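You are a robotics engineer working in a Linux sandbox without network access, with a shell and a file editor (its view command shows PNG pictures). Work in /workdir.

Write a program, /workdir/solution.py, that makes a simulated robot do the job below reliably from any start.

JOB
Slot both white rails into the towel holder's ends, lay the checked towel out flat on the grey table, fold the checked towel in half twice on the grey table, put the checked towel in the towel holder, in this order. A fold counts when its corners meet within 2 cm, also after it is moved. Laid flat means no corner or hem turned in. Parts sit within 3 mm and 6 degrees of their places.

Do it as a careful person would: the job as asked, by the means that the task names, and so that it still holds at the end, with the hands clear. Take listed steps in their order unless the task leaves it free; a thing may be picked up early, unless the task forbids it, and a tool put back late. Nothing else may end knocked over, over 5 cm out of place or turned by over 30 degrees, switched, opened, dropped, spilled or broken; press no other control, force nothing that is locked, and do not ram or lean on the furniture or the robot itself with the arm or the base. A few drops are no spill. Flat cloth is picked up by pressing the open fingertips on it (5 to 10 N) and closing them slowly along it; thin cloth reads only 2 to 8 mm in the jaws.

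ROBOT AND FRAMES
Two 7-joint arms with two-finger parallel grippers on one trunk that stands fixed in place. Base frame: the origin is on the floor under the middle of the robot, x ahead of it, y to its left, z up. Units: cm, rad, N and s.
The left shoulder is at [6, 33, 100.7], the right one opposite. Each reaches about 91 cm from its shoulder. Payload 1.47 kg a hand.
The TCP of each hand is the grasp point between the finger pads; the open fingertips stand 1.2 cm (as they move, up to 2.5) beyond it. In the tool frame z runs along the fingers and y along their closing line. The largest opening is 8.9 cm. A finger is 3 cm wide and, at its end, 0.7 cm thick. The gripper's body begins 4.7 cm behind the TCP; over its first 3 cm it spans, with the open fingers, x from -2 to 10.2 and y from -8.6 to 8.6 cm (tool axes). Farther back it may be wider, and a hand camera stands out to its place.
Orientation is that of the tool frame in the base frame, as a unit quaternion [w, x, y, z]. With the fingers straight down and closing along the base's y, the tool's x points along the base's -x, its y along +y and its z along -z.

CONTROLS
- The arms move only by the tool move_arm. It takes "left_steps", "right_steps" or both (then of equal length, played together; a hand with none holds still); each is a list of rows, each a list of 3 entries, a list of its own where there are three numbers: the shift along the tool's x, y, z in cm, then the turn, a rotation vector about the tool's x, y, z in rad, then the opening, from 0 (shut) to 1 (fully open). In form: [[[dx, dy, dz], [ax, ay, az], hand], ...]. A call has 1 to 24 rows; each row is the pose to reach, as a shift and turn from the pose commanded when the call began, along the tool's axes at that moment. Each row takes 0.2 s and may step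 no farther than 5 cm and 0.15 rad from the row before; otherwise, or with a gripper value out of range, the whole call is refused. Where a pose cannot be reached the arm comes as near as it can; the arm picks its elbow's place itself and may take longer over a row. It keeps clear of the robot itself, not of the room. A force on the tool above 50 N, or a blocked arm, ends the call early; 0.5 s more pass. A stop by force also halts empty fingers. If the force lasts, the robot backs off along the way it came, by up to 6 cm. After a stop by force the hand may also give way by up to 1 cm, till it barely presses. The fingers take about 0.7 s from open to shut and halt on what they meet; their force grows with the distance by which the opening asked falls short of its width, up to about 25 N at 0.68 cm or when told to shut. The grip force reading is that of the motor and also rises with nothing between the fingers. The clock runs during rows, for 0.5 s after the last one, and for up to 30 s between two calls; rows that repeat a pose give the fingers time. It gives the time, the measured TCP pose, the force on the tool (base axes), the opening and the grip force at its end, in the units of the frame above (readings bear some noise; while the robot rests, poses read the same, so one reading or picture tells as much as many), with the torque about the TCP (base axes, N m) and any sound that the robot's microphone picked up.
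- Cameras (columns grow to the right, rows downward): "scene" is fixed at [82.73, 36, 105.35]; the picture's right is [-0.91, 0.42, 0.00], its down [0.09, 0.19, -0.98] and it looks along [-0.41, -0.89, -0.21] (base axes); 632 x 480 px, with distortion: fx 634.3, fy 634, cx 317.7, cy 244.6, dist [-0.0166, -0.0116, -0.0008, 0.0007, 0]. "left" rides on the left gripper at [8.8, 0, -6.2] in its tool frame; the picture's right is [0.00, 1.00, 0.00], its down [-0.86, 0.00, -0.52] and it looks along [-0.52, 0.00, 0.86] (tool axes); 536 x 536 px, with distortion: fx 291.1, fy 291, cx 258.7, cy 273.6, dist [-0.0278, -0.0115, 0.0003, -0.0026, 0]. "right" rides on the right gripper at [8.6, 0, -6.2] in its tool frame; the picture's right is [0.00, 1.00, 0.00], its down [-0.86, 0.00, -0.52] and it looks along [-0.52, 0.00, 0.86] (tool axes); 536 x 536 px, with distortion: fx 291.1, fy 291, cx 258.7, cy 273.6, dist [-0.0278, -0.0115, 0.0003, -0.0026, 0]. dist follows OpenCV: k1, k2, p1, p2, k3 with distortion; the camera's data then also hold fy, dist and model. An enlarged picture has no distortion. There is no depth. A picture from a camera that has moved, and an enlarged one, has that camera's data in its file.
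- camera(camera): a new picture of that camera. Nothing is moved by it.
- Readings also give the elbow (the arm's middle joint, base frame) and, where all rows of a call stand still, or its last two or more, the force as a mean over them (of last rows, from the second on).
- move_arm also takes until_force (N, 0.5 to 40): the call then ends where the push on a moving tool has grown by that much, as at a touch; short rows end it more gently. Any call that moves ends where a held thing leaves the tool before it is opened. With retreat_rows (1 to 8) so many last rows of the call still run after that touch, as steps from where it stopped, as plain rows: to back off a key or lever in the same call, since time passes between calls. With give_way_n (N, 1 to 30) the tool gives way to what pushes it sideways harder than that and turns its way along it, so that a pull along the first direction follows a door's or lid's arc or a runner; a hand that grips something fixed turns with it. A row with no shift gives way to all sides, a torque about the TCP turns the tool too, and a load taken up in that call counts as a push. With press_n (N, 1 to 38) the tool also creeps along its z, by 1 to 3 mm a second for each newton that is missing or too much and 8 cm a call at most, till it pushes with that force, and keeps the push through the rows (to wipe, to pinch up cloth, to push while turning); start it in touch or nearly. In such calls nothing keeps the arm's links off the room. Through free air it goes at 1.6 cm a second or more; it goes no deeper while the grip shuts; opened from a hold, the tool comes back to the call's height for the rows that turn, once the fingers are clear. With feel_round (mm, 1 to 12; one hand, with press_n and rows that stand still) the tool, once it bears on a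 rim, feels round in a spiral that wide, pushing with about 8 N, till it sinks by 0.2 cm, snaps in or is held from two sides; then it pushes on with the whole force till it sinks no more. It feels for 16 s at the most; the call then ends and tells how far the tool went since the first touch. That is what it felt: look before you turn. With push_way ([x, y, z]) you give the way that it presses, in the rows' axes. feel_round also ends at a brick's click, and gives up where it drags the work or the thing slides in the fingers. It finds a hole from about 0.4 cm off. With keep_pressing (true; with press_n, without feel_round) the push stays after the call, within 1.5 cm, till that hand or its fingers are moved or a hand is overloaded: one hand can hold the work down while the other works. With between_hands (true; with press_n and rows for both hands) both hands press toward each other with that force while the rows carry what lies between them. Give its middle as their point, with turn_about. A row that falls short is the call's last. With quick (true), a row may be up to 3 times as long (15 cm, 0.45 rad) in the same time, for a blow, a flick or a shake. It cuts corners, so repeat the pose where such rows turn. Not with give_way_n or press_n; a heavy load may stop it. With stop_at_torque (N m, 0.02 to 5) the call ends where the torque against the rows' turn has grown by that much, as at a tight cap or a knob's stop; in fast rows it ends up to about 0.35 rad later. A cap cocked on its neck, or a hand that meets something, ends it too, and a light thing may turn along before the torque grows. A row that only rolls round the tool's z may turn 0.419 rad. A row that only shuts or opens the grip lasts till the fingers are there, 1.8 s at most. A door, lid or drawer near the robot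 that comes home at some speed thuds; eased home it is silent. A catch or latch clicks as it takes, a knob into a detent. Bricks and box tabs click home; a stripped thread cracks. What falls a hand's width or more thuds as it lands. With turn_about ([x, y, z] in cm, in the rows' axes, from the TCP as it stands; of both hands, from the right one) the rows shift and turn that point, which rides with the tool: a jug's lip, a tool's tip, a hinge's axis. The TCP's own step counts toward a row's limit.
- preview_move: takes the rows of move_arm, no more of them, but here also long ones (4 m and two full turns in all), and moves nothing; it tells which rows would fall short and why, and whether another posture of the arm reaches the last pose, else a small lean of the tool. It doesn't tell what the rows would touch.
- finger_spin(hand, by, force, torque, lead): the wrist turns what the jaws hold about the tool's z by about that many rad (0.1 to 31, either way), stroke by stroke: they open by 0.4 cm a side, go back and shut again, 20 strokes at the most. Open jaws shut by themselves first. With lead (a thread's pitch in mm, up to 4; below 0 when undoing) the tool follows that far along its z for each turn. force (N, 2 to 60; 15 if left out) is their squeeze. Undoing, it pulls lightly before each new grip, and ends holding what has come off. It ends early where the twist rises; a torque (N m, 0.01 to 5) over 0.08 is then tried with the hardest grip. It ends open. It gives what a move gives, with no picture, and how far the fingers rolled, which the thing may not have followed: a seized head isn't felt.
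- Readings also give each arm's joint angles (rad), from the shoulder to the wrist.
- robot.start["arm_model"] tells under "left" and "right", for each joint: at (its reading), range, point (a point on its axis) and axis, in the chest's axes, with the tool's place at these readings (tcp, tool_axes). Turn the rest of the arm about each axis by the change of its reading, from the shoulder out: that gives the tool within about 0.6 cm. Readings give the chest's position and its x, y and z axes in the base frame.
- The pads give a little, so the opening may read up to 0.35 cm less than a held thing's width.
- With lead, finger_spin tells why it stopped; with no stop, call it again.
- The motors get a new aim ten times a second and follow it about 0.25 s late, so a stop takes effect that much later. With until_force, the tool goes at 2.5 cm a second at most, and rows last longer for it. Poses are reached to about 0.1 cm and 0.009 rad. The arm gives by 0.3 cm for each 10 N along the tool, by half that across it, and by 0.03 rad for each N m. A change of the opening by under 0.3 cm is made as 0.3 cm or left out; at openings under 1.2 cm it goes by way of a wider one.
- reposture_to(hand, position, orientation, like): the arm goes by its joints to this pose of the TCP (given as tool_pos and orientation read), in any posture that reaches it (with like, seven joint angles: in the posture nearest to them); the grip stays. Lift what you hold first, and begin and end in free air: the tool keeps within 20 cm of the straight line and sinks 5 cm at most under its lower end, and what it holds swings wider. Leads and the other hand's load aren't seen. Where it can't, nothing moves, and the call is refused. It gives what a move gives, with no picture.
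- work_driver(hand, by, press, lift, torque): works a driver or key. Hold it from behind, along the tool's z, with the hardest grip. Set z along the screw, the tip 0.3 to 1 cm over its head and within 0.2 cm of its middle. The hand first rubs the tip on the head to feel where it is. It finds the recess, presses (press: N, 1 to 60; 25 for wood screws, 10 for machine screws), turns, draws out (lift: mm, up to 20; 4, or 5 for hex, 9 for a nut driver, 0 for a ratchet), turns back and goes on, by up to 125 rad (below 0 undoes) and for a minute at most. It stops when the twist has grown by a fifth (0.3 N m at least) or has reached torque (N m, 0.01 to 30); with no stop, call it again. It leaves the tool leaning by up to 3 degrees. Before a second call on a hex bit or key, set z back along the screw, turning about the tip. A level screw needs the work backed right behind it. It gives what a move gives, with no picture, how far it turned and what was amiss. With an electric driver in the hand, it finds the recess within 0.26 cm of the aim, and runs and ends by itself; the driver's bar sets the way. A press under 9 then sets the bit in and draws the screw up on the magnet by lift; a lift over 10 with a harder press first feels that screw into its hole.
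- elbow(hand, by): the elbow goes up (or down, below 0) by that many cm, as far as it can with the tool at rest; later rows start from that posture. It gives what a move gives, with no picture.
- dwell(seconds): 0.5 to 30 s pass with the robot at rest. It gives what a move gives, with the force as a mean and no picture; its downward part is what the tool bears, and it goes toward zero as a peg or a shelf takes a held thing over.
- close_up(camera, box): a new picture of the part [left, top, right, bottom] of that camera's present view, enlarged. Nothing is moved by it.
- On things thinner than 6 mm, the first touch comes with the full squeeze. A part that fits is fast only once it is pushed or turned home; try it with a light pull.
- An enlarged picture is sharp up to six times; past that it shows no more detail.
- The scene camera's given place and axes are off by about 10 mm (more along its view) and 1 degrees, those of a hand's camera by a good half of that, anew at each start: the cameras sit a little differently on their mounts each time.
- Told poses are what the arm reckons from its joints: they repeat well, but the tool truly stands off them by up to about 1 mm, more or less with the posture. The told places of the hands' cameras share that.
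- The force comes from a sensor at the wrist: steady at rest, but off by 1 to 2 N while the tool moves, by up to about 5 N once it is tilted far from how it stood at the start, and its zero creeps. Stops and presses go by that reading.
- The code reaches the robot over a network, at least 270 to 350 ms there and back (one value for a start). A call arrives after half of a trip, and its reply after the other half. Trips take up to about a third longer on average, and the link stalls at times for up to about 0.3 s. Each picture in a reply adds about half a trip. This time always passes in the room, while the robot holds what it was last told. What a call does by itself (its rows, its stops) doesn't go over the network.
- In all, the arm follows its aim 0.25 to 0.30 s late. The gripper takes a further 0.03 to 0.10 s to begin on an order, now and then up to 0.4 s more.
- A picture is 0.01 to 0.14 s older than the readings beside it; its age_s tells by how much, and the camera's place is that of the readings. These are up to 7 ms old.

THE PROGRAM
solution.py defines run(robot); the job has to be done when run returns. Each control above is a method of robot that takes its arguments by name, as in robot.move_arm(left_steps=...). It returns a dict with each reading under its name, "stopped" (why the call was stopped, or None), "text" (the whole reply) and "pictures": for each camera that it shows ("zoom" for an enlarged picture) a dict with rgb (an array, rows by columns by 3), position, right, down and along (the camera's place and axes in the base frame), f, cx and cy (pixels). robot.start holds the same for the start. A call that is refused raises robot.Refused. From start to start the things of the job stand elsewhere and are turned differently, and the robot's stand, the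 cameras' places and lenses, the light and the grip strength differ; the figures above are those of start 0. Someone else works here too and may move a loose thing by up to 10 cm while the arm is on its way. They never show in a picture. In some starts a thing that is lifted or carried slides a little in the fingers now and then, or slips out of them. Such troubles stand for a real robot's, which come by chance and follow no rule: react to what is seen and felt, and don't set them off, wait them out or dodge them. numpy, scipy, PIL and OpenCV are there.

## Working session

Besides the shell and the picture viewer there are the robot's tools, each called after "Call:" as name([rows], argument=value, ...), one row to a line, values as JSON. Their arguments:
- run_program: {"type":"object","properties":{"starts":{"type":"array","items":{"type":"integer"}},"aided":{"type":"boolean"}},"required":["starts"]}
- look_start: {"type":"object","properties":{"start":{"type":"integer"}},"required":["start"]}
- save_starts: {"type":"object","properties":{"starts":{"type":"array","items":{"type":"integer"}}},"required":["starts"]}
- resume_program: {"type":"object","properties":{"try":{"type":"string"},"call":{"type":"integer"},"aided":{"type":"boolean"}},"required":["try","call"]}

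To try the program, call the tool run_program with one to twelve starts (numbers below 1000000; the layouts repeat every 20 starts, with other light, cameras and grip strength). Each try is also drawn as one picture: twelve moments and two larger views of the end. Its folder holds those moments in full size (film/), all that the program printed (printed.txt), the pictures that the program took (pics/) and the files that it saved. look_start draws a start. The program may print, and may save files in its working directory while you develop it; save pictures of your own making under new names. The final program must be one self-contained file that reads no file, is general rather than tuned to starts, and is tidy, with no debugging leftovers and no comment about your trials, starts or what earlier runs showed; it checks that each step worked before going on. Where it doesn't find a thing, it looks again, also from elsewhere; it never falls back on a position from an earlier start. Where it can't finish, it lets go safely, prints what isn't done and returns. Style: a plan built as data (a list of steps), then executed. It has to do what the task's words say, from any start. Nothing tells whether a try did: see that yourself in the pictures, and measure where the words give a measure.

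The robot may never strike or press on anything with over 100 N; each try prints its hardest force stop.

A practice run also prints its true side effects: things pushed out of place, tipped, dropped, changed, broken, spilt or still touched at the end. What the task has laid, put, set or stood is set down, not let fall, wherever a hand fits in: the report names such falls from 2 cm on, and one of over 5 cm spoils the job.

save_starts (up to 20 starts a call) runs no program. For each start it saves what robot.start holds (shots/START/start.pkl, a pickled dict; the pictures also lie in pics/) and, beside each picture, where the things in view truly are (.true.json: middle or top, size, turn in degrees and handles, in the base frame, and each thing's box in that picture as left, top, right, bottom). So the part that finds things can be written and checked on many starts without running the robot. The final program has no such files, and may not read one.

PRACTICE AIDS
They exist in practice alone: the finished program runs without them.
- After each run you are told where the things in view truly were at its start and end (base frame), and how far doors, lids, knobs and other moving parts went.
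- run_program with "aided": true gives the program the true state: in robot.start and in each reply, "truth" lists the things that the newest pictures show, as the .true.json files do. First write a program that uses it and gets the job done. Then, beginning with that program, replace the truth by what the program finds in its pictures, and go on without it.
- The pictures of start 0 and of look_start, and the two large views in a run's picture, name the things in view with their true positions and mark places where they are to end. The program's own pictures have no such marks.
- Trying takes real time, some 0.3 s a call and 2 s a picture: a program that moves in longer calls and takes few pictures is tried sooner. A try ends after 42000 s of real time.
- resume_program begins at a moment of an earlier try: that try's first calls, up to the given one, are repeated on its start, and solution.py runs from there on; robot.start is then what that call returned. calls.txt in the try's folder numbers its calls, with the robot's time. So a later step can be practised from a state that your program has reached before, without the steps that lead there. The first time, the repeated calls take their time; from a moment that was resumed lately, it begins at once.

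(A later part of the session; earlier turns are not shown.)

```bash
cd /workdir; for f in runs/0[3-7]*/log.txt; do grep -A1 "^folded" $f | grep -v "^--" | paste - - | sed "s|^|$(basename $(dirname $f)) |" | sed -E 's/TRUTH \[\[.*\]\] \[[^]]*\]/T/; s/\] \[[^]]*\]\s+T/] T/' | cut -c1-170; done | awk '{print}' | head -120
```

```text
035_start4 folded [32.96 23.37 33.25 23.5 ] 0.53 [[ 68.59 -13.41]	 [ 47.08  11.56]
035_start4 folded [23.46 16.47 23.62 18.03] 1.73 [[48.53 22.91]	 [34.27  4.29]
039_start102 folded [33.97 23.67 33.57 23.7 ] 1.03 [34.13, 24.11] T 0.52 75.6 pairs [ 1.4  2.9 32.1 33.3 34.3 31.2]
039_start102 folded [23.65 16.7  23.93 17.97] 1.26 [24.26, 18.16] T 0.27 75.9 pairs [2.  2.4 3.4 1.4 3.3 2.4]
039_start103 folded [33.93 23.75 33.29 23.5 ] 0.81 [34.03, 24.12] T 0.52 75.7 pairs [ 0.8  0.5 33.5 33.4 34.  32.9]
039_start103 folded [23.43 16.35 23.88 18.68] 1.89 [24.93, 19.43] T 0.28 76.5 pairs [2.8 1.7 4.1 3.1 5.8 1.4]
039_start107 folded [33.02 23.61 33.48 23.4 ] 0.4 [33.72, 23.88] T 0.51 75.2 pairs [ 0.6  0.2 33.3 33.5 33.4 33.4]
039_start107 folded [23.33 17.35 23.62 18.21] 1.66 [23.93, 18.57] T 0.28 76.6 pairs [2.9 0.7 1.2 2.3 1.  2.8]
039_start108 folded [33.36 23.58 33.36 23.31] 0.54 [33.56, 24.06] T 0.51 75.0 pairs [ 0.4  0.6 33.4 33.4 33.2 33.7]
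039_start108 folded [23.49 16.46 23.33 16.11] 0.9 [23.95, 17.01] T 0.26 76.8 pairs [1.1 0.7 0.9 1.3 0.4 1.8]
039_start112 folded [33.99 23.43 32.93 23.71] 1.02 [34.29, 23.98] T 0.52 75.6 pairs [ 1.   0.9 33.5 33.7 34.2 32.9]
039_start112 folded [23.8  15.26 23.61 18.16] 1.33 [24.45, 18.02] T 0.27 77.6 pairs [0.6 3.  1.7 1.7 2.1 1.6]
046_start107 folded [34.54 21.51 33.53 23.82] 0.8 [34.72, 23.75] T 0.5 76.2 pairs [ 2.1  4.1 32.9 32.9 30.9 34.9]
046_start107 folded [25.07 23.72 22.13 16.1 ] 2.7 [26.49, 23.65] T 0.29 79.7 pairs [24.8 17.7 12.   7.  17.9 24.2]
050_start120 folded [33.56 23.74 33.37 23.59] 0.61 [33.95, 24.04] T 0.52 75.5 pairs [ 0.6  1.1 33.3 33.6 34.  32.9]
050_start120 folded [23.36 16.84 23.42 16.88] 0.4 [23.89, 17.12] T 0.26 75.7 pairs [0.5 1.4 1.3 0.4 0.6 1.7]
050_start120 folded [23.5  16.96 23.15 16.51] 0.47 [24.21, 17.17] T 0.26 76.3 pairs [0.5 1.5 1.6 0.5 0.4 1.8]
050_start120 folded [23.35 17.55 22.94 17.07] 0.92 [24.23, 18.09] T 0.26 77.5 pairs [ 0.6 16.9 17.1  0.6  1.  17.3]
050_start123 folded [33.92 23.54 33.07 23.58] 0.78 [33.94, 23.9] T 0.52 75.6 pairs [ 0.6  0.8 33.4 33.4 33.9 32.9]
050_start123 folded [22.68 16.94 23.7  16.89] 0.62 [23.91, 17.2] T 0.26 75.7 pairs [0.7 2.6 2.3 0.2 0.7 2.7]
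050_start123 folded [23.11 16.35 23.19 17.83] 0.61 [23.68, 17.84] T 0.27 76.2 pairs [1.6 3.1 4.1 0.3 1.6 3.3]
050_start123 folded [23.19 17.23 23.19 17.24] 1.02 [24.07, 17.94] T 0.26 76.6 pairs [0.7 5.4 6.2 1.6 1.4 6.1]
050_start125 folded [33.38 23.38 33.3  23.49] 0.48 [33.83, 23.8] T 0.52 75.2 pairs [ 0.2  0.6 33.1 33.5 33.7 32.9]
050_start125 folded [22.87 17.05 24.   16.62] 0.79 [24.25, 17.18] T 0.27 75.8 pairs [0.3 3.2 3.  0.3 0.5 3.2]
050_start125 folded [23.54 16.4  23.44 17.8 ] 0.76 [24.25, 18.08] T 0.27 76.4 pairs [0.8 4.  4.  0.8 0.6 3.4]
050_start125 folded [24.18 17.87 22.73 15.45] 1.73 [24.84, 18.14] T 0.25 78.3 pairs [ 0.6 14.4 15.5  2.2  1.8 15.7]
050_start130 folded [33.55 23.55 33.51 23.51] 1.25 [34.1, 24.0] T 0.51 76.0 pairs [ 0.7  0.9 33.6 33.7 34.3 33. ]
050_start130 folded [25.55 22.59 23.44 16.75] 3.63 [26.77, 23.36] T 0.31 77.9 pairs [20.7 13.7  0.9  7.4 14.4 20.2]
050_start131 folded [33.67 23.55 33.34 23.65] 0.65 [33.96, 23.99] T 0.52 75.4 pairs [ 0.6  0.9 33.3 33.7 34.1 33. ]
050_start131 folded [23.04 16.81 23.76 17.57] 1.1 [24.15, 17.82] T 0.27 76.0 pairs [0.6 5.  4.8 0.2 0.8 5.1]
050_start131 folded [23.38 16.37 23.2  18.05] 0.7 [23.94, 18.22] T 0.27 76.4 pairs [0.9 5.  5.4 0.6 0.7 4.9]
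050_start131 folded [22.75 17.74 23.53 16.91] 0.95 [24.35, 17.78] T 0.27 76.5 pairs [0.5 4.2 5.1 2.5 2.3 4.9]
050_start133 folded [33.58 23.53 33.42 23.84] 0.55 [33.92, 24.04] T 0.51 75.7 pairs [ 0.9  0.6 33.5 33.5 34.1 32.9]
050_start139 folded [33.97 23.46 33.31 23.6 ] 0.73 [34.18, 23.96] T 0.52 75.7 pairs [ 1.4  0.9 33.7 33.5 34.4 32.8]
053_start141 folded [34.08 23.98 33.29 23.64] 1.03 [34.18, 24.22] T 0.52 75.7 pairs [ 1.4  0.9 33.5 33.2 34.2 32.5]
053_start141 folded [23.76 18.79 23.61 16.75] 1.05 [24.38, 18.75] T 0.28 76.9 pairs [3.6 2.  0.7 1.7 2.4 3.4]
053_start141 folded [23.88 18.18 24.74 17.93] 0.91 [26.82, 18.96] T 0.26 77.5 pairs [1.9 1.  1.  1.3 1.8 1.6]
053_start142 folded [33.86 23.33 33.33 23.64] 0.56 [34.13, 23.96] T 0.51 75.7 pairs [ 0.9  3.3 31.6 33.3 33.9 31. ]
053_start142 folded [22.65 16.77 23.71 17.38] 0.34 [23.75, 17.54] T 0.26 75.6 pairs [1.  1.9 0.6 1.4 2.1 1.2]
053_start142 folded [23.46 17.25 25.16 18.36] 1.1 [25.49, 18.66] T 0.27 77.2 pairs [2.4 3.4 1.1 3.8 3.9 1.3]
053_start144 folded [33.48 23.38 33.18 23.68] 0.55 [33.92, 23.99] T 0.51 75.6 pairs [ 0.4  1.2 32.6 33.5 33.7 32.3]
053_start144 folded [24.02 23.72 25.92 15.4 ] 2.92 [26.95, 24.0] T 0.31 78.5 pairs [21.7 19.1  3.  10.3 20.9 21.2]
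053_start146 folded [33.64 23.54 33.14 23.81] 0.55 [33.81, 24.11] T 0.51 75.1 pairs [ 0.8  0.6 33.3 33.3 33.9 32.7]
053_start146 folded [23.12 20.4  31.1  16.64] 2.41 [31.23, 20.7] T 0.31 79.0 pairs [28.  16.1  1.1 14.9 17.1 27.3]
053_start148 folded [33.66 23.65 33.34 23.55] 0.63 [33.83, 24.25] T 0.51 75.2 pairs [ 0.8  2.7 31.9 33.2 33.9 31.2]
053_start148 folded [23.57 19.52 27.65 21.25] 4.67 [30.08, 22.69] T 0.32 80.4 pairs [10.5 24.3 17.2  0.7 10.8 24. ]
053_start158 folded [33.5  23.52 33.31 23.72] 0.58 [34.0, 24.02] T 0.52 75.4 pairs [ 0.6  0.6 33.3 33.3 33.8 32.8]
053_start158 folded [23.37 16.83 23.19 16.63] 0.45 [24.16, 17.09] T 0.26 75.8 pairs [0.3 1.8 2.  0.4 0.5 2.1]
053_start158 folded [23.5  17.15 23.69 17.72] 1.57 [24.8, 18.3] T 0.27 77.0 pairs [0.6 3.3 4.2 0.4 1.1 3.7]
059_start200 folded [33.78 23.69 33.52 23.64] 1.42 [34.31, 24.06] T 0.52 76.0 pairs [ 0.6  0.5 33.8 33.3 33.8 33.3]
059_start200 folded [23.59 16.91 23.33 16.8 ] 0.46 [23.94, 17.08] T 0.26 76.1 pairs [0.5 1.5 1.5 0.4 0.6 1.8]
059_start200 folded [24.8  18.55 22.43 17.19] 0.83 [25.38, 18.67] T 0.26 77.3 pairs [0.2 1.6 1.9 0.4 0.5 1.8]
059_start202 folded [33.5  23.52 33.44 23.48] 0.41 [33.88, 23.98] T 0.52 75.0 pairs [ 0.4  0.6 33.3 33.3 33.5 33. ]
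059_start202 folded [23.1  16.99 23.17 17.  ] 0.5 [23.71, 17.29] T 0.27 75.6 pairs [0.4 1.7 1.6 0.3 0.5 1.7]
059_start202 folded [29.93 10.19 30.71 16.79] 4.08 [33.27, 17.77] T 0.24 81.6 pairs [23.5 26.3  1.5  3.2 25.  24.7]
059_start206 folded [33.71 23.42 33.26 23.72] 0.45 [34.19, 23.91] T 0.51 75.2 pairs [ 1.   1.  33.1 33.  33.9 32.3]
059_start206 folded [23.4  16.88 23.17 16.96] 0.35 [24.06, 17.26] T 0.26 75.7 pairs [0.5 1.9 2.3 1.  1.3 2.1]
059_start206 folded [23.7  17.03 23.4  17.86] 1.63 [24.76, 18.6] T 0.27 76.9 pairs [1.3 3.8 4.7 1.  1.2 3.4]
059_start211 folded [33.54 23.36 33.44 23.73] 0.33 [34.11, 23.97] T 0.52 75.2 pairs [ 0.9  0.3 33.7 33.4 34.  33.2]
059_start211 folded [22.99 16.81 23.43 17.08] 0.42 [23.81, 17.33] T 0.26 75.7 pairs [0.9 1.6 1.9 0.5 1.2 1.9]
059_start211 folded [17.23 16.25 16.87 14.22] 2.34 [18.32, 16.73] T 0.16 81.5 pairs [12.2 11.4  3.3  1.7 13.5  9.9]
059_start214 folded [33.82 23.34 33.22 23.71] 0.56 [34.05, 23.95] T 0.52 75.6 pairs [ 1.   0.8 33.3 33.3 34.1 32.5]
059_start214 folded [22.89 16.88 23.87 16.59] 0.62 [24.03, 17.13] T 0.26 76.0 pairs [0.8 2.5 2.7 0.9 1.1 2.9]
059_start214 folded [23.01 16.89 23.03 18.6 ] 0.88 [23.87, 19.51] T 0.26 77.3 pairs [0.6 2.3 2.7 0.2 0.8 2.5]
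078_start221 folded [33.59 23.4  33.37 23.45] 0.46 [33.89, 23.95] T 0.52 74.7 pairs [ 0.6  0.4 33.6 33.4 34.  33. ]
078_start227 folded [33.66 23.44 33.06 23.31] 0.48 [33.84, 23.76] T 0.52 74.8 pairs [ 0.6  0.2 33.7 33.3 33.8 33.1]
078_start227 folded [23.41 21.62 24.5  15.07] 1.82 [25.25, 23.12] T 0.29 78.5 pairs [21.6 17.6  0.5 13.6 17.8 21.8]
078_start228 folded [33.69 23.54 33.22 23.63] 0.51 [33.9, 24.03] T 0.52 74.7 pairs [ 0.5  0.2 33.8 33.4 33.9 33.3]
078_start228 folded [23.54 16.82 23.51 17.06] 0.69 [24.0, 17.34] T 0.27 76.1 pairs [1.  0.8 0.7 0.6 0.5 1.1]
078_start228 folded [23.66 17.09 23.52 16.7 ] 0.7 [23.91, 17.3] T 0.26 76.1 pairs [1.  0.8 0.7 0.6 0.6 1.1]
078_start228 folded [24.97 17.62 23.42 16.96] 0.58 [25.45, 18.09] T 0.27 77.4 pairs [1.1 1.  0.5 0.3 1.1 1. ]
078_start230 folded [35.18 24.32 33.61 23.43] 2.12 [35.88, 25.14] T 0.53 75.6 pairs [ 2.6  4.4 33.3 33.5 36.1 30.6]
078_start231 folded [33.57 23.32 33.58 23.36] 1.31 [34.29, 23.73] T 0.51 76.2 pairs [ 0.9  0.6 33.6 33.3 34.1 32.7]
078_start235 folded [33.46 23.31 33.49 23.33] 0.66 [33.81, 23.83] T 0.52 75.2 pairs [ 1.   0.2 33.2 33.2 33.4 33.1]
078_start235 folded [23.22 16.67 22.79 17.  ] 0.62 [23.79, 17.2] T 0.26 75.4 pairs [1.3 0.9 0.4 1.3 1.2 1.2]
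078_start235 folded [23.13 16.65 23.27 16.92] 0.52 [23.79, 17.2] T 0.26 75.4 pairs [1.2 0.9 0.5 1.4 1.3 1.1]
078_start235 folded [22.75 16.39 23.79 17.21] 0.77 [24.76, 17.4] T 0.26 76.4 pairs [1.1 1.  0.1 1.5 1.1 1.2]
```

```bash
cd /workdir; for f in runs/058*/log.txt runs/059*/log.txt runs/078*/log.txt; do grep -B1 "^flat?" $f | grep -v "^--" | paste - - | sed "s|^|$(basename $(dirname $f)) |" | sed -E 's/TRUTH \[\[.*\]\] \[[^]]*\]/T/; s/\] \[[^]]*\]$/]/' | awk '$3>=0.96' | cut -c1-170; done
```

```text
058_start190    T 0.96 75.1 pairs [44.8 45.9 33.1 33.1 56.4 55.9]	flat? [44.27 33.27 43.79 33.22] 0.67 [0.3, 0.27, 0.17, 0.67]
058_start190    T 1.0 74.7 pairs [47.4 47.5 33.1 33.3 58.1 57.8]	flat? [47.28 33.45 47.45 33.07] 0.42 [0.13, 0.42, 0.35, 0.39]
059_start200    T 0.98 75.8 pairs [47.5 47.6 32.5 33.3 58.  57.7]	flat? [46.81 33.37 46.65 33.14] 0.95 [0.3, 0.55, 0.34, 0.32]
059_start202    T 0.97 75.1 pairs [44.8 46.7 32.7 33.2 56.9 55.8]	flat? [48.02 33.42 44.26 33.29] 1.59 [0.68, 1.59, 1.13, 0.31]
059_start202    T 1.0 74.7 pairs [47.3 47.4 32.7 33.3 57.8 57.7]	flat? [47.29 33.55 47.09 32.93] 0.45 [0.32, 0.4, 0.43, 0.4]
059_start203    T 0.97 75.8 pairs [47.4 47.2 32.8 32.1 57.2 57.5]	flat? [46.15 33.41 46.43 33.21] 1.27 [0.23, 0.18, 0.8, 0.61]
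059_start203    T 0.98 75.8 pairs [47.3 47.2 32.8 32.2 57.3 57.5]	flat? [46.26 33.45 46.48 33.27] 1.1 [0.23, 0.24, 0.84, 0.56]
059_start206    T 0.96 76.9 pairs [46.2 46.8 31.6 33.1 57.1 56.2]	flat? [44.83 33.5  45.54 33.01] 1.56 [0.94, 0.51, 0.46, 0.19]
059_start206    T 0.97 76.8 pairs [47.4 47.3 31.6 33.  57.8 56.8]	flat? [45.25 33.54 46.65 33.04] 1.56 [0.67, 0.49, 0.58, 0.32]
059_start206    T 0.98 76.7 pairs [47.5 47.3 31.8 33.  58.  56.8]	flat? [45.41 33.5  46.74 33.13] 1.42 [0.64, 0.46, 0.57, 0.33]
059_start206    T 0.97 75.7 pairs [46.3 44.9 32.5 33.  57.1 55.2]	flat? [44.82 33.64 46.58 33.16] 0.76 [0.65, 0.51, 0.58, 0.76]
059_start206    T 1.0 75.0 pairs [47.3 47.4 32.5 32.9 58.  57.1]	flat? [46.99 33.47 47.34 33.  ] 0.56 [0.56, 0.49, 0.53, 0.39]
059_start211    T 1.0 74.8 pairs [47.1 47.7 33.5 33.5 58.2 57.9]	flat? [47.32 33.59 47.2  33.09] 0.38 [0.03, 0.24, 0.38, 0.04]
059_start214    T 0.97 75.4 pairs [44.7 46.  33.  33.1 56.3 55.9]	flat? [46.83 33.14 45.58 32.7 ] 0.92 [0.92, 0.46, 0.45, 0.73]
059_start214    T 1.0 74.8 pairs [46.7 47.  32.9 32.9 57.7 56.8]	flat? [47.23 33.15 47.32 32.81] 0.55 [0.54, 0.38, 0.55, 0.55]
078_start220    T 0.96 75.7 pairs [46.2 46.9 31.8 33.2 56.9 56.7]	flat? [44.92 33.11 45.42 32.94] 1.07 [0.52, 0.39, 0.74, 0.7]
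078_start220    T 0.98 75.7 pairs [47.2 47.7 31.6 33.3 57.8 57.2]	flat? [46.29 33.3  46.08 32.63] 1.14 [0.5, 0.32, 0.68, 0.56]
078_start220    T 0.98 75.7 pairs [46.9 47.6 31.9 33.2 57.6 57.1]	flat? [46.39 32.95 45.89 32.85] 0.99 [0.56, 0.31, 0.58, 0.54]
078_start220    T 0.97 75.7 pairs [46.8 47.7 31.6 33.2 57.6 57. ]	flat? [46.38 33.01 45.88 32.69] 0.96 [0.61, 0.4, 0.57, 0.53]
078_start220    T 0.96 75.7 pairs [45.9 47.  32.4 33.2 56.7 56.9]	flat? [45.62 33.28 45.56 33.16] 0.93 [0.48, 0.24, 0.82, 0.32]
078_start220    T 0.98 75.8 pairs [47.3 47.7 32.4 33.3 58.  57.6]	flat? [46.68 33.28 46.47 33.12] 0.94 [0.38, 0.31, 0.57, 0.41]
078_start221    T 0.98 75.3 pairs [46.1 46.1 32.8 33.5 57.1 56.5]	flat? [46.39 33.49 46.18 33.14] 0.47 [0.46, 0.39, 0.41, 0.47]
078_start221    T 1.0 74.9 pairs [47.5 47.6 32.8 33.4 58.1 57.7]	flat? [47.41 33.48 47.34 32.97] 0.44 [0.22, 0.34, 0.44, 0.36]
078_start223    T 0.96 76.3 pairs [45.9 46.6 32.4 33.2 56.8 56.6]	flat? [45.93 33.39 45.09 33.13] 0.73 [0.43, 0.51, 0.14, 0.22]
078_start223    T 0.97 75.7 pairs [47.2 47.2 31.8 33.1 57.6 57. ]	flat? [46.5  33.25 46.23 32.78] 0.87 [0.5, 0.52, 0.1, 0.4]
078_start227    T 0.98 75.7 pairs [47.6 47.5 32.3 33.1 58.  57.5]	flat? [46.68 33.38 46.33 32.88] 1.02 [0.31, 0.53, 0.36, 0.35]
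078_start228    T 1.0 74.7 pairs [47.  47.4 33.1 33.2 57.9 57.6]	flat? [47.53 33.32 47.19 33.12] 0.51 [0.28, 0.51, 0.25, 0.38]
078_start229    T 0.96 75.7 pairs [46.2 45.2 30.7 33.4 56.9 54.7]	flat? [45.68 33.46 45.3  32.98] 0.87 [0.45, 0.29, 0.22, 0.48]
078_start229    T 0.97 75.7 pairs [47.  45.6 30.5 33.3 57.4 54.9]	flat? [46.06 33.29 46.14 32.84] 0.9 [0.46, 0.25, 0.22, 0.61]
078_start229    T 0.97 75.7 pairs [47.1 45.5 30.6 33.3 57.4 55. ]	flat? [46.06 33.26 46.14 32.9 ] 0.88 [0.46, 0.34, 0.22, 0.61]
078_start229    T 0.97 75.7 pairs [47.1 45.5 30.5 33.3 57.3 54.9]	flat? [46.   33.26 46.12 32.91] 0.91 [0.48, 0.34, 0.23, 0.61]
078_start230    T 0.98 75.1 pairs [46.  46.3 32.8 33.1 57.1 56.3]	flat? [47.7  33.37 46.69 33.24] 1.07 [0.56, 0.94, 0.28, 0.64]
078_start231    T 0.97 76.4 pairs [47.7 47.5 31.8 32.9 57.8 57.3]	flat? [46.08 33.46 45.92 32.84] 1.2 [0.4, 0.25, 0.37, 0.53]
078_start231    T 0.97 75.7 pairs [47.5 47.4 32.  32.7 57.8 57.1]	flat? [46.2  33.04 46.13 32.99] 1.12 [0.39, 0.21, 0.39, 0.46]
078_start231    T 0.98 75.7 pairs [47.4 47.4 32.1 32.7 57.8 57.1]	flat? [46.23 32.95 46.15 33.19] 0.98 [0.45, 0.14, 0.32, 0.5]
078_start231    T 1.0 75.7 pairs [47.6 47.4 32.7 33.1 58.1 57.4]	flat? [46.77 33.59 47.01 32.83] 1.04 [0.4, 0.31, 0.32, 0.07]
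078_start233    T 0.97 75.1 pairs [45.8 47.2 33.  33.6 57.6 56.8]	flat? [47.32 33.66 46.1  32.53] 0.46 [0.27, 0.4, 0.28, 0.46]
078_start233    T 1.0 74.8 pairs [47.  47.4 33.2 33.3 58.  57.5]	flat? [47.71 33.31 47.15 32.93] 0.38 [0.15, 0.3, 0.37, 0.38]
078_start235    T 0.98 75.1 pairs [45.6 46.1 33.1 32.8 56.4 56.5]	flat? [46.93 33.51 46.2  32.58] 1.66 [0.43, 0.63, 0.38, 0.47]
078_start235    T 1.0 74.9 pairs [46.9 47.3 32.9 32.7 57.4 57.4]	flat? [47.27 33.23 47.12 32.9 ] 0.55 [0.29, 0.1, 0.55, 0.32]
078_start238    T 0.96 75.9 pairs [45.9 46.6 32.4 33.2 56.7 56.7]	flat? [45.64 33.31 45.36 33.09] 0.83 [0.28, 0.54, 0.19, 0.19]
078_start238    T 0.97 75.7 pairs [46.7 47.5 31.5 32.9 57.  57.1]	flat? [46.19 33.03 45.84 33.09] 1.09 [0.51, 0.54, 0.23, 0.61]
078_start238    T 0.97 75.7 pairs [46.8 47.4 31.6 33.  57.1 57.1]	flat? [46.16 33.01 45.97 33.17] 1.1 [0.47, 0.5, 0.22, 0.6]
078_start238    T 0.97 75.7 pairs [46.8 47.5 31.6 32.9 57.1 57.2]	flat? [46.21 32.97 45.92 33.21] 1.05 [0.49, 0.48, 0.2, 0.6]
078_start238    T 0.97 75.7 pairs [46.2 46.9 32.3 33.2 56.9 56.9]	flat? [45.9  33.28 45.49 33.14] 0.7 [0.44, 0.54, 0.21, 0.36]
078_start238    T 0.97 75.7 pairs [46.9 47.4 31.7 33.  57.2 57.1]	flat? [46.1  33.02 45.87 33.14] 1.04 [0.55, 0.47, 0.21, 0.49]
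078_start238    T 0.97 75.7 pairs [46.8 47.5 31.8 32.9 57.2 57.1]	flat? [46.13 32.94 45.84 33.19] 1.01 [0.59, 0.48, 0.17, 0.54]
078_start238    T 0.97 75.7 pairs [46.8 47.5 31.8 33.  57.2 57.1]	flat? [46.07 32.93 45.84 33.18] 1.04 [0.57, 0.46, 0.25, 0.52]
078_start238    T 0.97 75.8 pairs [47.1 44.2 29.5 33.1 57.4 53.1]	flat? [45.56 33.35 46.69 32.96] 2.36 [2.36, 0.6, 0.17, 0.5]
078_start238    T 0.97 75.7 pairs [47.2 44.2 29.5 33.1 57.5 53.1]	flat? [45.55 33.32 46.71 33.05] 2.32 [2.32, 0.54, 0.23, 0.43]
078_start239    T 0.96 75.6 pairs [47.4 42.5 27.3 33.1 57.3 50.3]	flat? [45.89 33.73 46.23 32.14] 2.31 [2.31, 0.49, 0.6, 0.59]
078_start239    T 0.96 75.6 pairs [47.4 42.1 27.6 32.7 57.2 50.1]	flat? [45.51 33.22 46.29 32.63] 2.28 [2.28, 0.4, 0.55, 0.66]
```

```bash
cd /workdir; sed -n 1,45p src/40_rails.py; grep -v "^spot" runs/059_start204/log.txt | cut -c1-200 | tail -40; cat runs/059_start204/printed.txt; ls runs/059_start204/pics | tail -30
```

```text
# ---------------------------------------------------------------- slotting the rails

ENTRY_TILT = 0.047
ENTRY_SWINGS = (0.0, 0.009, -0.009)
CARRY_CLEARANCE, FINGER_ROOM = 2.0, 4.4
SIGHTING = {"height": 0.8, "short": 0.4, "inward": 3.8}
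END_PLAY = (HOLDER_SIZE[1] - 2 * BOARD - RAIL_SIZE[0]) / 2
SEARCH_SPOTS = [(50, -48), (50, -15), (45, -70), (70, -40), (50, 10)]
HANDOVER_SPOT, HANDOVER_ROLL = np.array([44.0, -4.0, 94.0]), -0.62


def rail_held(point, turn=(0, 0, 0)):
    """A rail in the axes of a hand that grips this point of it, turned so from straight onto its top edge."""
    tool = Rotation.from_euler("zyx", turn).as_matrix() @ np.diag([1.0, -1.0, -1.0])
    return replace(rail_at((0, 0), 0), centre=-np.asarray(point, float) @ tool, axes=tool.T, play=IN_JAWS)


BY_FACES = rail_held([3, 0, 1.1])
BY_EDGES = rail_held([3, -1.65, 0], (0, 0, PI / 2))
BY_FAR_END = rail_held([-8, 0, 1.3], (PI, -0.5, 0))


def hand_for(held, rail, back=0.0, gap=None):
    """The hand's pose that has the rail as held, or so far back from that."""
    axes = rail.axes @ held.axes.T
    return replace(Aim.of(rail.centre - axes @ (held.centre + [0, 0, back]), axes), gap=gap)


class HolderWork:
    """Keeps track of the holder and slots its rails, with the right hand."""

    def __init__(self, arms, eye):
        self.arms, self.eye = arms, eye
        self.holder = self.overview = self.held = None
        self.loose, self.filled = [], []

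    def search(self):
        for spot in SEARCH_SPOTS:
            self.holder = spot_holder(self.eye.look(spot, 55), spot)
            if self.holder:
                return
        raise Trouble("the towel holder is not in sight")

    def view_from_above(self):
        """A picture with the holder in its middle; the holder's rough pose is taken from it."""
STEP slot the second rail 170.2
  guess 0.4 [1.35 3.17 2.85] [ 0.   -0.26  0.97]
  guess 0.09 [1.48 3.31 4.3 ] [-0.29 -0.11  0.95]
  guess 0.41 [-0.36  3.38  2.85] [ 0.   -0.26  0.97]
  guess 0.4 [1.37 3.17 2.86] [ 0.   -0.27  0.96]
  guess 0.4 [1.37 3.17 2.85] [ 0.   -0.26  0.97]
  guess 0.21 [1.61 2.39 9.51] [ 0.18 -0.19  0.96]
  guess 0.93 [0.47 3.72 1.59] [ 0.   -1.   -0.01]
near [1.0, 0.65] [-0.04  0.06  0.02] [-0.04 -0.01  0.  ]
TROUBLE Slipped('stopped in row 15 (right hand): the held thing left the tool; the commanded pose is now the measured one')
STEP find the rails 237.3
  end -1 1.0 0.7976799 0.39057454 0.84 [-0.04 -0.04  0.  ] 0.22
inspect 0.79 [ 43.11 -46.49  74.  ] [-1] []
STEP slot the first rail 241.2
STEP slot the second rail 241.2
TROUBLE Trouble('no loose rail is in sight')
STEP find the rails 251.7
  end -1 1.0 0.7965144 0.39161947 0.84 [-0.03 -0.06  0.  ] 0.23
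inspect 0.79 [ 43.08 -46.52  74.  ] [-1] []
STEP slot the first rail 255.6
STEP slot the second rail 255.6
TROUBLE Trouble('no loose rail is in sight')
STEP find the rails 266.2
  end -1 1.0 0.8131442 0.39342153 0.83 [-0.01 -0.06  0.  ] 0.21
inspect 0.79 [ 43.11 -46.52  74.  ] [-1] []
STEP slot the first rail 270.3
STEP slot the second rail 270.3
TROUBLE Trouble('no loose rail is in sight')
STEP find the rails 280.9
  end -1 1.0 0.79084086 0.38372138 0.86 [-0.02 -0.06  0.  ] 0.21
inspect 0.79 [ 43.1  -46.52  74.  ] [-1] []
STEP slot the first rail 284.8
STEP slot the second rail 284.8
TROUBLE Trouble('no loose rail is in sight')
STEP find the rails 295.4
  end -1 1.0 0.79820174 0.39212328 0.84 [-0.03 -0.07  0.  ] 0.22
inspect 0.79 [ 43.1 -46.5  74. ] [-1] []
STEP slot the first rail 299.3
STEP slot the second rail 299.3
TROUBLE Trouble('no loose rail is in sight')
Could not slot the second rail: stopped in row 6 (right hand): the held thing left the tool; the commanded pose is now the measured one.
Could not slot the second rail: the rail lay too near the holder's wall.
Could not slot the second rail: stopped in row 15 (right hand): the held thing left the tool; the commanded pose is now the measured one.
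Could not slot the second rail: no loose rail is in sight.
Could not slot the second rail: no loose rail is in sight.
Could not slot the second rail: no loose rail is in sight.
Could not slot the second rail: no loose rail is in sight.
Could not slot the second rail: no loose rail is in sight.
['slot the second rail', 'find room on the table', 'take the towel by a corner', 'take the opposite corner', 'take it by a hem', 'lay it down by that hem', 'lay the towel flat', 'pinch its middle', 'fold it in half', 'see that the first fold meets', 'pinch its new middle', 'fold it in half again', 'look at the holder again', 'see that the second fold meets', 'take up the folded towel', 'lay it in the holder', 'see that it lies folded in the holder', 'take the hands clear']
054_right.json
054_right.png
056_right.json
056_right.png
059_right.json
059_right.png
075_right.json
075_right.png
077_right.json
077_right.png
080_right.json
080_right.png
095_right.json
095_right.png
098_right.json
098_right.png
100_right.json
100_right.png
103_right.json
103_right.png
130_right.json
130_right.png
138_right.json
138_right.png
146_right.json
146_right.png
154_right.json
154_right.png
162_right.json
162_right.png
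```

View /workdir/runs/059_start204/film.png

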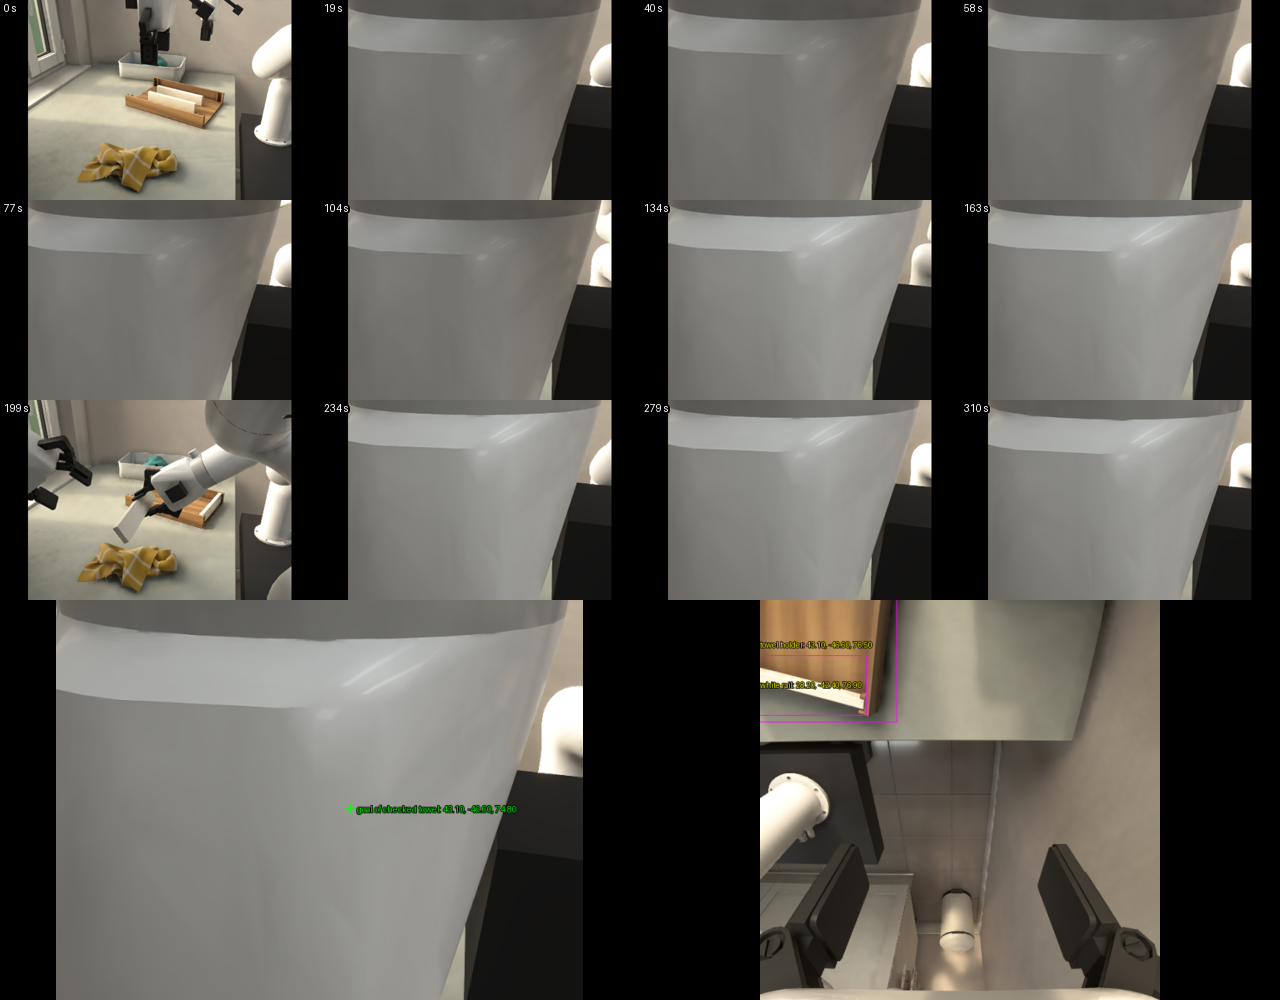

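```bash
cd /workdir; grep -l "left the tool" runs/*/printed.txt | wc -l; grep -h "slot the" runs/05[039]*/printed.txt runs/05[67]*/printed.txt runs/078*/printed.txt | grep "^Could" | cut -c1-110 | sed -E 's/row [0-9]+/row N/; s/(first|second) //' | sort | uniq -c | sort -rn; for f in runs/05[3679]*/log.txt runs/078*/log.txt; do echo $(basename $(dirname $f)) $(grep "STEP find room" $f | head -1 | awk '{print $NF}'); done | awk '{printf "%s:%s ", substr($1,10), $2}'
```

```text
27
      5 Could not slot the rail: no loose rail is in sight.
      4 Could not slot the rail: the fingers met something on their way to the rail.
      4 Could not slot the rail: stopped in row N (right hand): the held thing left the tool; the commanded pose
      4 Could not slot the rail: stopped in row N (right hand): the held thing left the tool; the commanded pos
      3 Could not slot the rail: stopped in row N (right hand): the held thing left the tool; the commanded po
      2 Could not slot the rail: the rail lay too near the holder's wall.
      2 Could not slot the rail: the rail is not in the jaws.
      2 Could not slot the rail: the rail does not go into its slot.
      1 Could not slot the rail: the rail is no longer where it was.
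      1 Could not slot the rail: the rail and its slot could not be made out.
      1 Could not slot the rail: right hand out of reach, approached as far as the arm can: row N (row 6: joint
      1 Could not slot the rail: right hand out of reach, approached as far as the arm can: row N (row 4: joint
      1 Could not slot the rail: a rail is not seen in its slot.
141:133.7 142:122.8 143:125.0 144:133.5 146:120.7 147:137.1 148:122.9 152:125.6 153:214.6 155:120.3 157:120.8 158:122.0 160:126.1 161: 162:119.2 163:115.9 164:122.8 166:119.8 167:132.2 168:128.2 169:113.7 171:131.9 173:120.0 177:119.1 180:118.9 182:159.6 183:267.4 185:121.1 186:119.9 187:167.1 188:136.8 190:125.8 192:244.0 193:127.2 195:118.3 199:132.8 200:121.7 201:120.4 202:173.6 203:116.5 204: 206:123.3 207:140.8 208:120.6 209:119.8 211:138.2 213:121.3 214:122.8 220:390.7 221:118.2 223:120.2 227:126.8 228:122.3 229:120.2 230:118.4 231:125.2 233:215.6 235:118.9 238:116.7 239:128.8 
```

```bash
cd /workdir; wc -l src/*; cat src/00_head.py src/10_arms.py
```

```text
    76 src/00_head.py
   217 src/10_arms.py
   141 src/20_view.py
   288 src/30_holder.py
   299 src/40_rails.py
   243 src/50_cloth.py
   445 src/60_towel.py
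   133 src/70_folds.py
   161 src/80_stow.py
    93 src/90_plan.py
  2096 total
"""Slot two rails into a towel holder, spread a towel, fold it twice and lay it in the holder.

Lengths are in cm, angles in rad, forces in N; places are in the robot's base frame.
"""
import collections
import contextlib
import itertools
import math
from dataclasses import dataclass, replace
from functools import partial
from typing import Callable

import cv2
import numpy as np
from scipy import ndimage, optimize
from scipy.spatial.transform import Rotation

PI = math.pi
HANDS = ("left", "right")
TABLE_Z = 74.0


class Trouble(Exception):
    """A step did not go as planned."""


class Slipped(Trouble):
    """A hand has lost what it held."""


class Missed(Trouble):
    """The jaws have shut without what they were to take."""


class OutOfReach(Trouble):
    """An arm has stopped short of its pose."""


def unit(v):
    v = np.asarray(v, float)
    return v / np.linalg.norm(v)


def heading(angle):
    return np.array([math.cos(angle), math.sin(angle)])


def angle_of(v):
    return math.atan2(v[1], v[0])


def left_of(v):
    return np.array([-v[1], v[0]])


def at_height(xy, z):
    xy = np.asarray(xy, float)[..., :2]
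    return np.concatenate([xy, np.full(xy.shape[:-1] + (1,), float(z))], axis=-1)


def nearest_turn(angle, near, period=PI):
    """The angle, give or take whole periods, that lies closest to near."""
    return angle + period * round((near - angle) / period)


def excess(value, least, most):
    """How far a value lies outside a range."""
    return abs(value - np.clip(value, least, most))


def rectangle(centre, angle, length, width):
    along = heading(angle)
    signs = np.array([[1, 1], [-1, 1], [-1, -1], [1, -1]]) / 2
    return np.asarray(centre)[:2] + signs[:, :1] * length * along + signs[:, 1:] * width * left_of(along)


# ---------------------------------------------------------------- arms

SHOULDER = {"left": np.array([6.0, 33.0, 100.7]), "right": np.array([6.0, -33.0, 100.7])}
WRIST_BACK, WRIST_ASIDE, WRIST_RANGE = 24.68, 7.6, 63.8
FULL_GAP, FINGER_WIDTH, FINGER_THICKNESS = 8.89, 3.0, 0.7
ROWS_PER_CALL = 24
ROW_TURN = 0.135


def orientation(yaw, lean=(0.0, 0.0)):
    """Tool axes with the fingers down, turned by yaw and then leant toward the given (x, y).

    At yaw 0 the jaws close along y and the camera is on the robot's side.
    """
    tip = Rotation.from_rotvec([lean[1], -lean[0], 0.0])
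    return (tip * Rotation.from_euler("z", yaw)).as_matrix() @ np.diag([-1.0, 1.0, -1.0])


def outward(hand, pos):
    return unit(np.asarray(pos)[:2] - SHOULDER[hand][:2])


def easy_yaw(hand, pos):
    """The yaw in the middle of the wrist's range."""
    return angle_of(outward(hand, pos)) + PI


def closing_yaw(hand, pos, line):
    """The easier of the two yaws that close the jaws along this line."""
    return nearest_turn(angle_of(line) - PI / 2, easy_yaw(hand, pos))


def stretch(hand, pos, axes):
    """How far the wrist is from the shoulder in this pose."""
    span = np.asarray(pos) - WRIST_BACK * axes[:, 2] - SHOULDER[hand]
    along = span @ axes[:, 2]
    return math.hypot(along, math.sqrt(max(span @ span - along**2, 0.0)) - WRIST_ASIDE)


def lean_to_reach(hand, pos, lean=(0.0, 0.0), way=None, limit=WRIST_RANGE):
    """The given lean, with as little added along way (default: outward) as brings pos into reach."""
    out = outward(hand, pos)
    way = out if way is None else unit(way) * math.copysign(1.0, np.dot(way, out))
    lean = np.asarray(lean, float)
    amounts = np.arange(0.0, 1.8, 0.01)
    spans = []
    for amount in amounts:
        spans.append(stretch(hand, pos, orientation(0.0, lean + amount * way)))
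        if spans[-1] <= limit:
            break
    return lean + amounts[int(np.argmin(spans))] * way


def tip_length(gap):
    """How far the fingertips stand beyond the TCP at this opening."""
    return 2.5 - 0.0155 * gap**2


@dataclass
class Aim:
    """Where a hand is to go. A yaw or gap of None stays as it is."""
    pos: np.ndarray
    yaw: float = None
    gap: float = None
    lean: tuple = (0.0, 0.0)

    @classmethod
    def of(cls, pos, axes):
        fingers = axes[:, 2]
        sideways = np.linalg.norm(fingers[:2])
        lean = fingers[:2] * math.atan2(sideways, -fingers[2]) / max(sideways, 1e-9)
        turn = orientation(0.0, lean).T @ axes
        return cls(pos, -math.atan2(turn[1, 0], turn[0, 0]), None, lean)


def fingertips_at(hand, point, yaw, gap=None, lean=(0.0, 0.0)):
    """The pose that has the fingertips over this point, with their lowest edge at its height.

    Near the table the hand leans for reach across its closing line, so that both fingers stay level.
    """
    pos, length = np.asarray(point, float) + [0, 0, 2.5], tip_length(gap or 0.0)
    half_size = np.array([FINGER_WIDTH / 2, (gap or 0.0) / 2 + FINGER_THICKNESS])
    low = point[2] < TABLE_Z + 10 and abs(heading(yaw) @ outward(hand, pos)) > 0.5
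    for _ in range(3):
        full_lean = lean_to_reach(hand, pos, lean, heading(yaw) if low else None)
        axes = orientation(yaw, full_lean)
        pos = point - length * axes[:, 2] + [0, 0, half_size @ abs(axes[2, :2])]
    return Aim(pos, yaw, gap, full_lean)


PARKED = {"left": Aim(np.array([28.0, 38.0, 108.0]), PI, FULL_GAP),
          "right": Aim(np.array([21.0, -66.0, 108.0]), PI, FULL_GAP)}


class Arms:
    """Moves the hands along straight legs and keeps their latest readings."""

    def __init__(self, robot):
        self.robot = robot
        self.readings = dict(robot.start)
        self.gap = {hand: self.width(hand) for hand in HANDS}
        self.holding = set()

    def call(self, control, **arguments):
        try:
            reply = getattr(self.robot, control)(**arguments)
        except self.robot.Refused as refusal:
            raise Trouble(f"{control} was refused: {refusal}") from refusal
        if control != "preview_move":
            self.readings.update(reply)
        return reply

    def pos(self, hand):
        return np.array(self.readings[hand + "_tool_pos"], float)

    def axes(self, hand):
        w, x, y, z = self.readings[hand + "_orientation"]
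        return Rotation.from_quat([x, y, z, w]).as_matrix()

    def width(self, hand):
        return self.readings[hand + "_gripper_width"]

    def force(self, hand):
        return np.array(self.readings[hand + "_wrist_force"], float)

    def here(self, hand):
        """The present pose as an Aim."""
        aim = Aim.of(self.pos(hand), self.axes(hand))
        roll = self.readings[hand + "_joint angles"][6] * (1 if hand == "left" else -1)
        return replace(aim, yaw=nearest_turn(aim.yaw, easy_yaw(hand, aim.pos) + roll, 2 * PI), gap=self.gap[hand])

    def _frames(self, legs, step):
        """Poses, one for each row, that lead through the legs; a leg maps hands to Aims."""
        last = {hand: self.here(hand) for leg in legs for hand in leg}
        frames = []
        for leg in legs:
            goal = dict(last)
            for hand, aim in leg.items():
                pos = np.asarray(aim.pos, float)
                yaw = last[hand].yaw if aim.yaw is None else aim.yaw
                goal[hand] = Aim(pos, nearest_turn(yaw, easy_yaw(hand, pos), 2 * PI),
                                 last[hand].gap if aim.gap is None else aim.gap, lean_to_reach(hand, pos, aim.lean))
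            count = max(max(np.linalg.norm(goal[hand].pos - last[hand].pos) / step,
                            math.hypot(goal[hand].yaw - last[hand].yaw,
                                       np.linalg.norm(goal[hand].lean - last[hand].lean)) / ROW_TURN, 1)
                        for hand in goal)
            while True:
                part = [{hand: self._between(hand, last[hand], goal[hand], share) for hand in goal}
                        for share in np.linspace(0, 1, math.ceil(count) + 1)]
                turns = [Rotation.from_matrix(a[hand][1].T @ b[hand][1]).magnitude()
                         for a, b in zip(part, part[1:]) for hand in goal]
                if max(turns) <= ROW_TURN or count > 150:
                    break
                count *= 1.15
            frames += part[1:]
            last = goal
        return frames

    @staticmethod
    def _between(hand, start, end, share):
        pos = start.pos + share * (end.pos - start.pos)
        lean = lean_to_reach(hand, pos, start.lean + share * (end.lean - start.lean), limit=WRIST_RANGE + 0.7)
        return pos, orientation(start.yaw + share * (end.yaw - start.yaw), lean), end.gap

    def _rows(self, frames):
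        rows = {}
        for hand in frames[0]:
            pos, axes = self.pos(hand), self.axes(hand)
            rows[hand + "_steps"] = [
                [(axes.T @ (p - pos)).tolist(), Rotation.from_matrix(axes.T @ r).as_rotvec().tolist(),
                 float(np.clip(gap / FULL_GAP, 0, 1))] for p, r, gap in (frame[hand] for frame in frames)]
        return rows

    def play(self, frames, **options):
        """Runs the frames. True if they all ran, False if a touch that was asked for ended them."""
        while frames:
            part, frames = frames[:ROWS_PER_CALL], frames[ROWS_PER_CALL:]
            reply = self.call("move_arm", **self._rows(part), **options)
            self.gap.update({hand: frame[2] for hand, frame in part[-1].items()})
            stopped = reply["stopped"]
            if stopped and "left the tool" in stopped:
                if any(f"{hand} hand" in stopped for hand in self.holding):
                    raise Slipped(stopped)
                away = [sum(np.linalg.norm(f[hand][0] - self.pos(hand)) +
                            10 * np.linalg.norm(f[hand][1] - self.axes(hand)) for hand in f) for f in part]
                frames = part[int(np.argmin(away)):] + frames
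            elif stopped and "until_force" in options and "limit" not in stopped:
                return False
            elif stopped:
                raise Trouble(stopped)
            elif "out of reach" in reply["text"]:
                if any(np.linalg.norm(f[0] - self.pos(hand)) > 1.0 for hand, f in part[-1].items()):
                    raise OutOfReach(next(line for line in reply["text"].splitlines() if "out of reach" in line))
        return True

    def go(self, *legs, step=4.5, rest=0, **options):
        """Moves through the legs, at most step a row, then rests for so many rows."""
        frames = self._frames(legs, step)
        return self.play(frames + frames[-1:] * rest, **options)

    def step_through(self, legs, **options):
        """Moves through the legs with one row for each."""
        self.play([{hand: (aim.pos, orientation(aim.yaw, aim.lean), aim.gap) for hand, aim in leg.items()} for leg in legs], **options)

    def can_go(self, *legs):
        frames = self._frames(legs, 4.5)
        keep = np.unique(np.linspace(0, len(frames) - 1, ROWS_PER_CALL).round().astype(int))
        return "every row is in reach" in self.call("preview_move", **self._rows([frames[i] for i in keep]))

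    def shifted(self, hand, shift, gap=None):
        here = self.here(hand)
        return replace(here, pos=here.pos + shift, gap=gap)

    def fingertips(self, hand):
        return self.pos(hand) + tip_length(self.width(hand)) * self.axes(hand)[:, 2]
```

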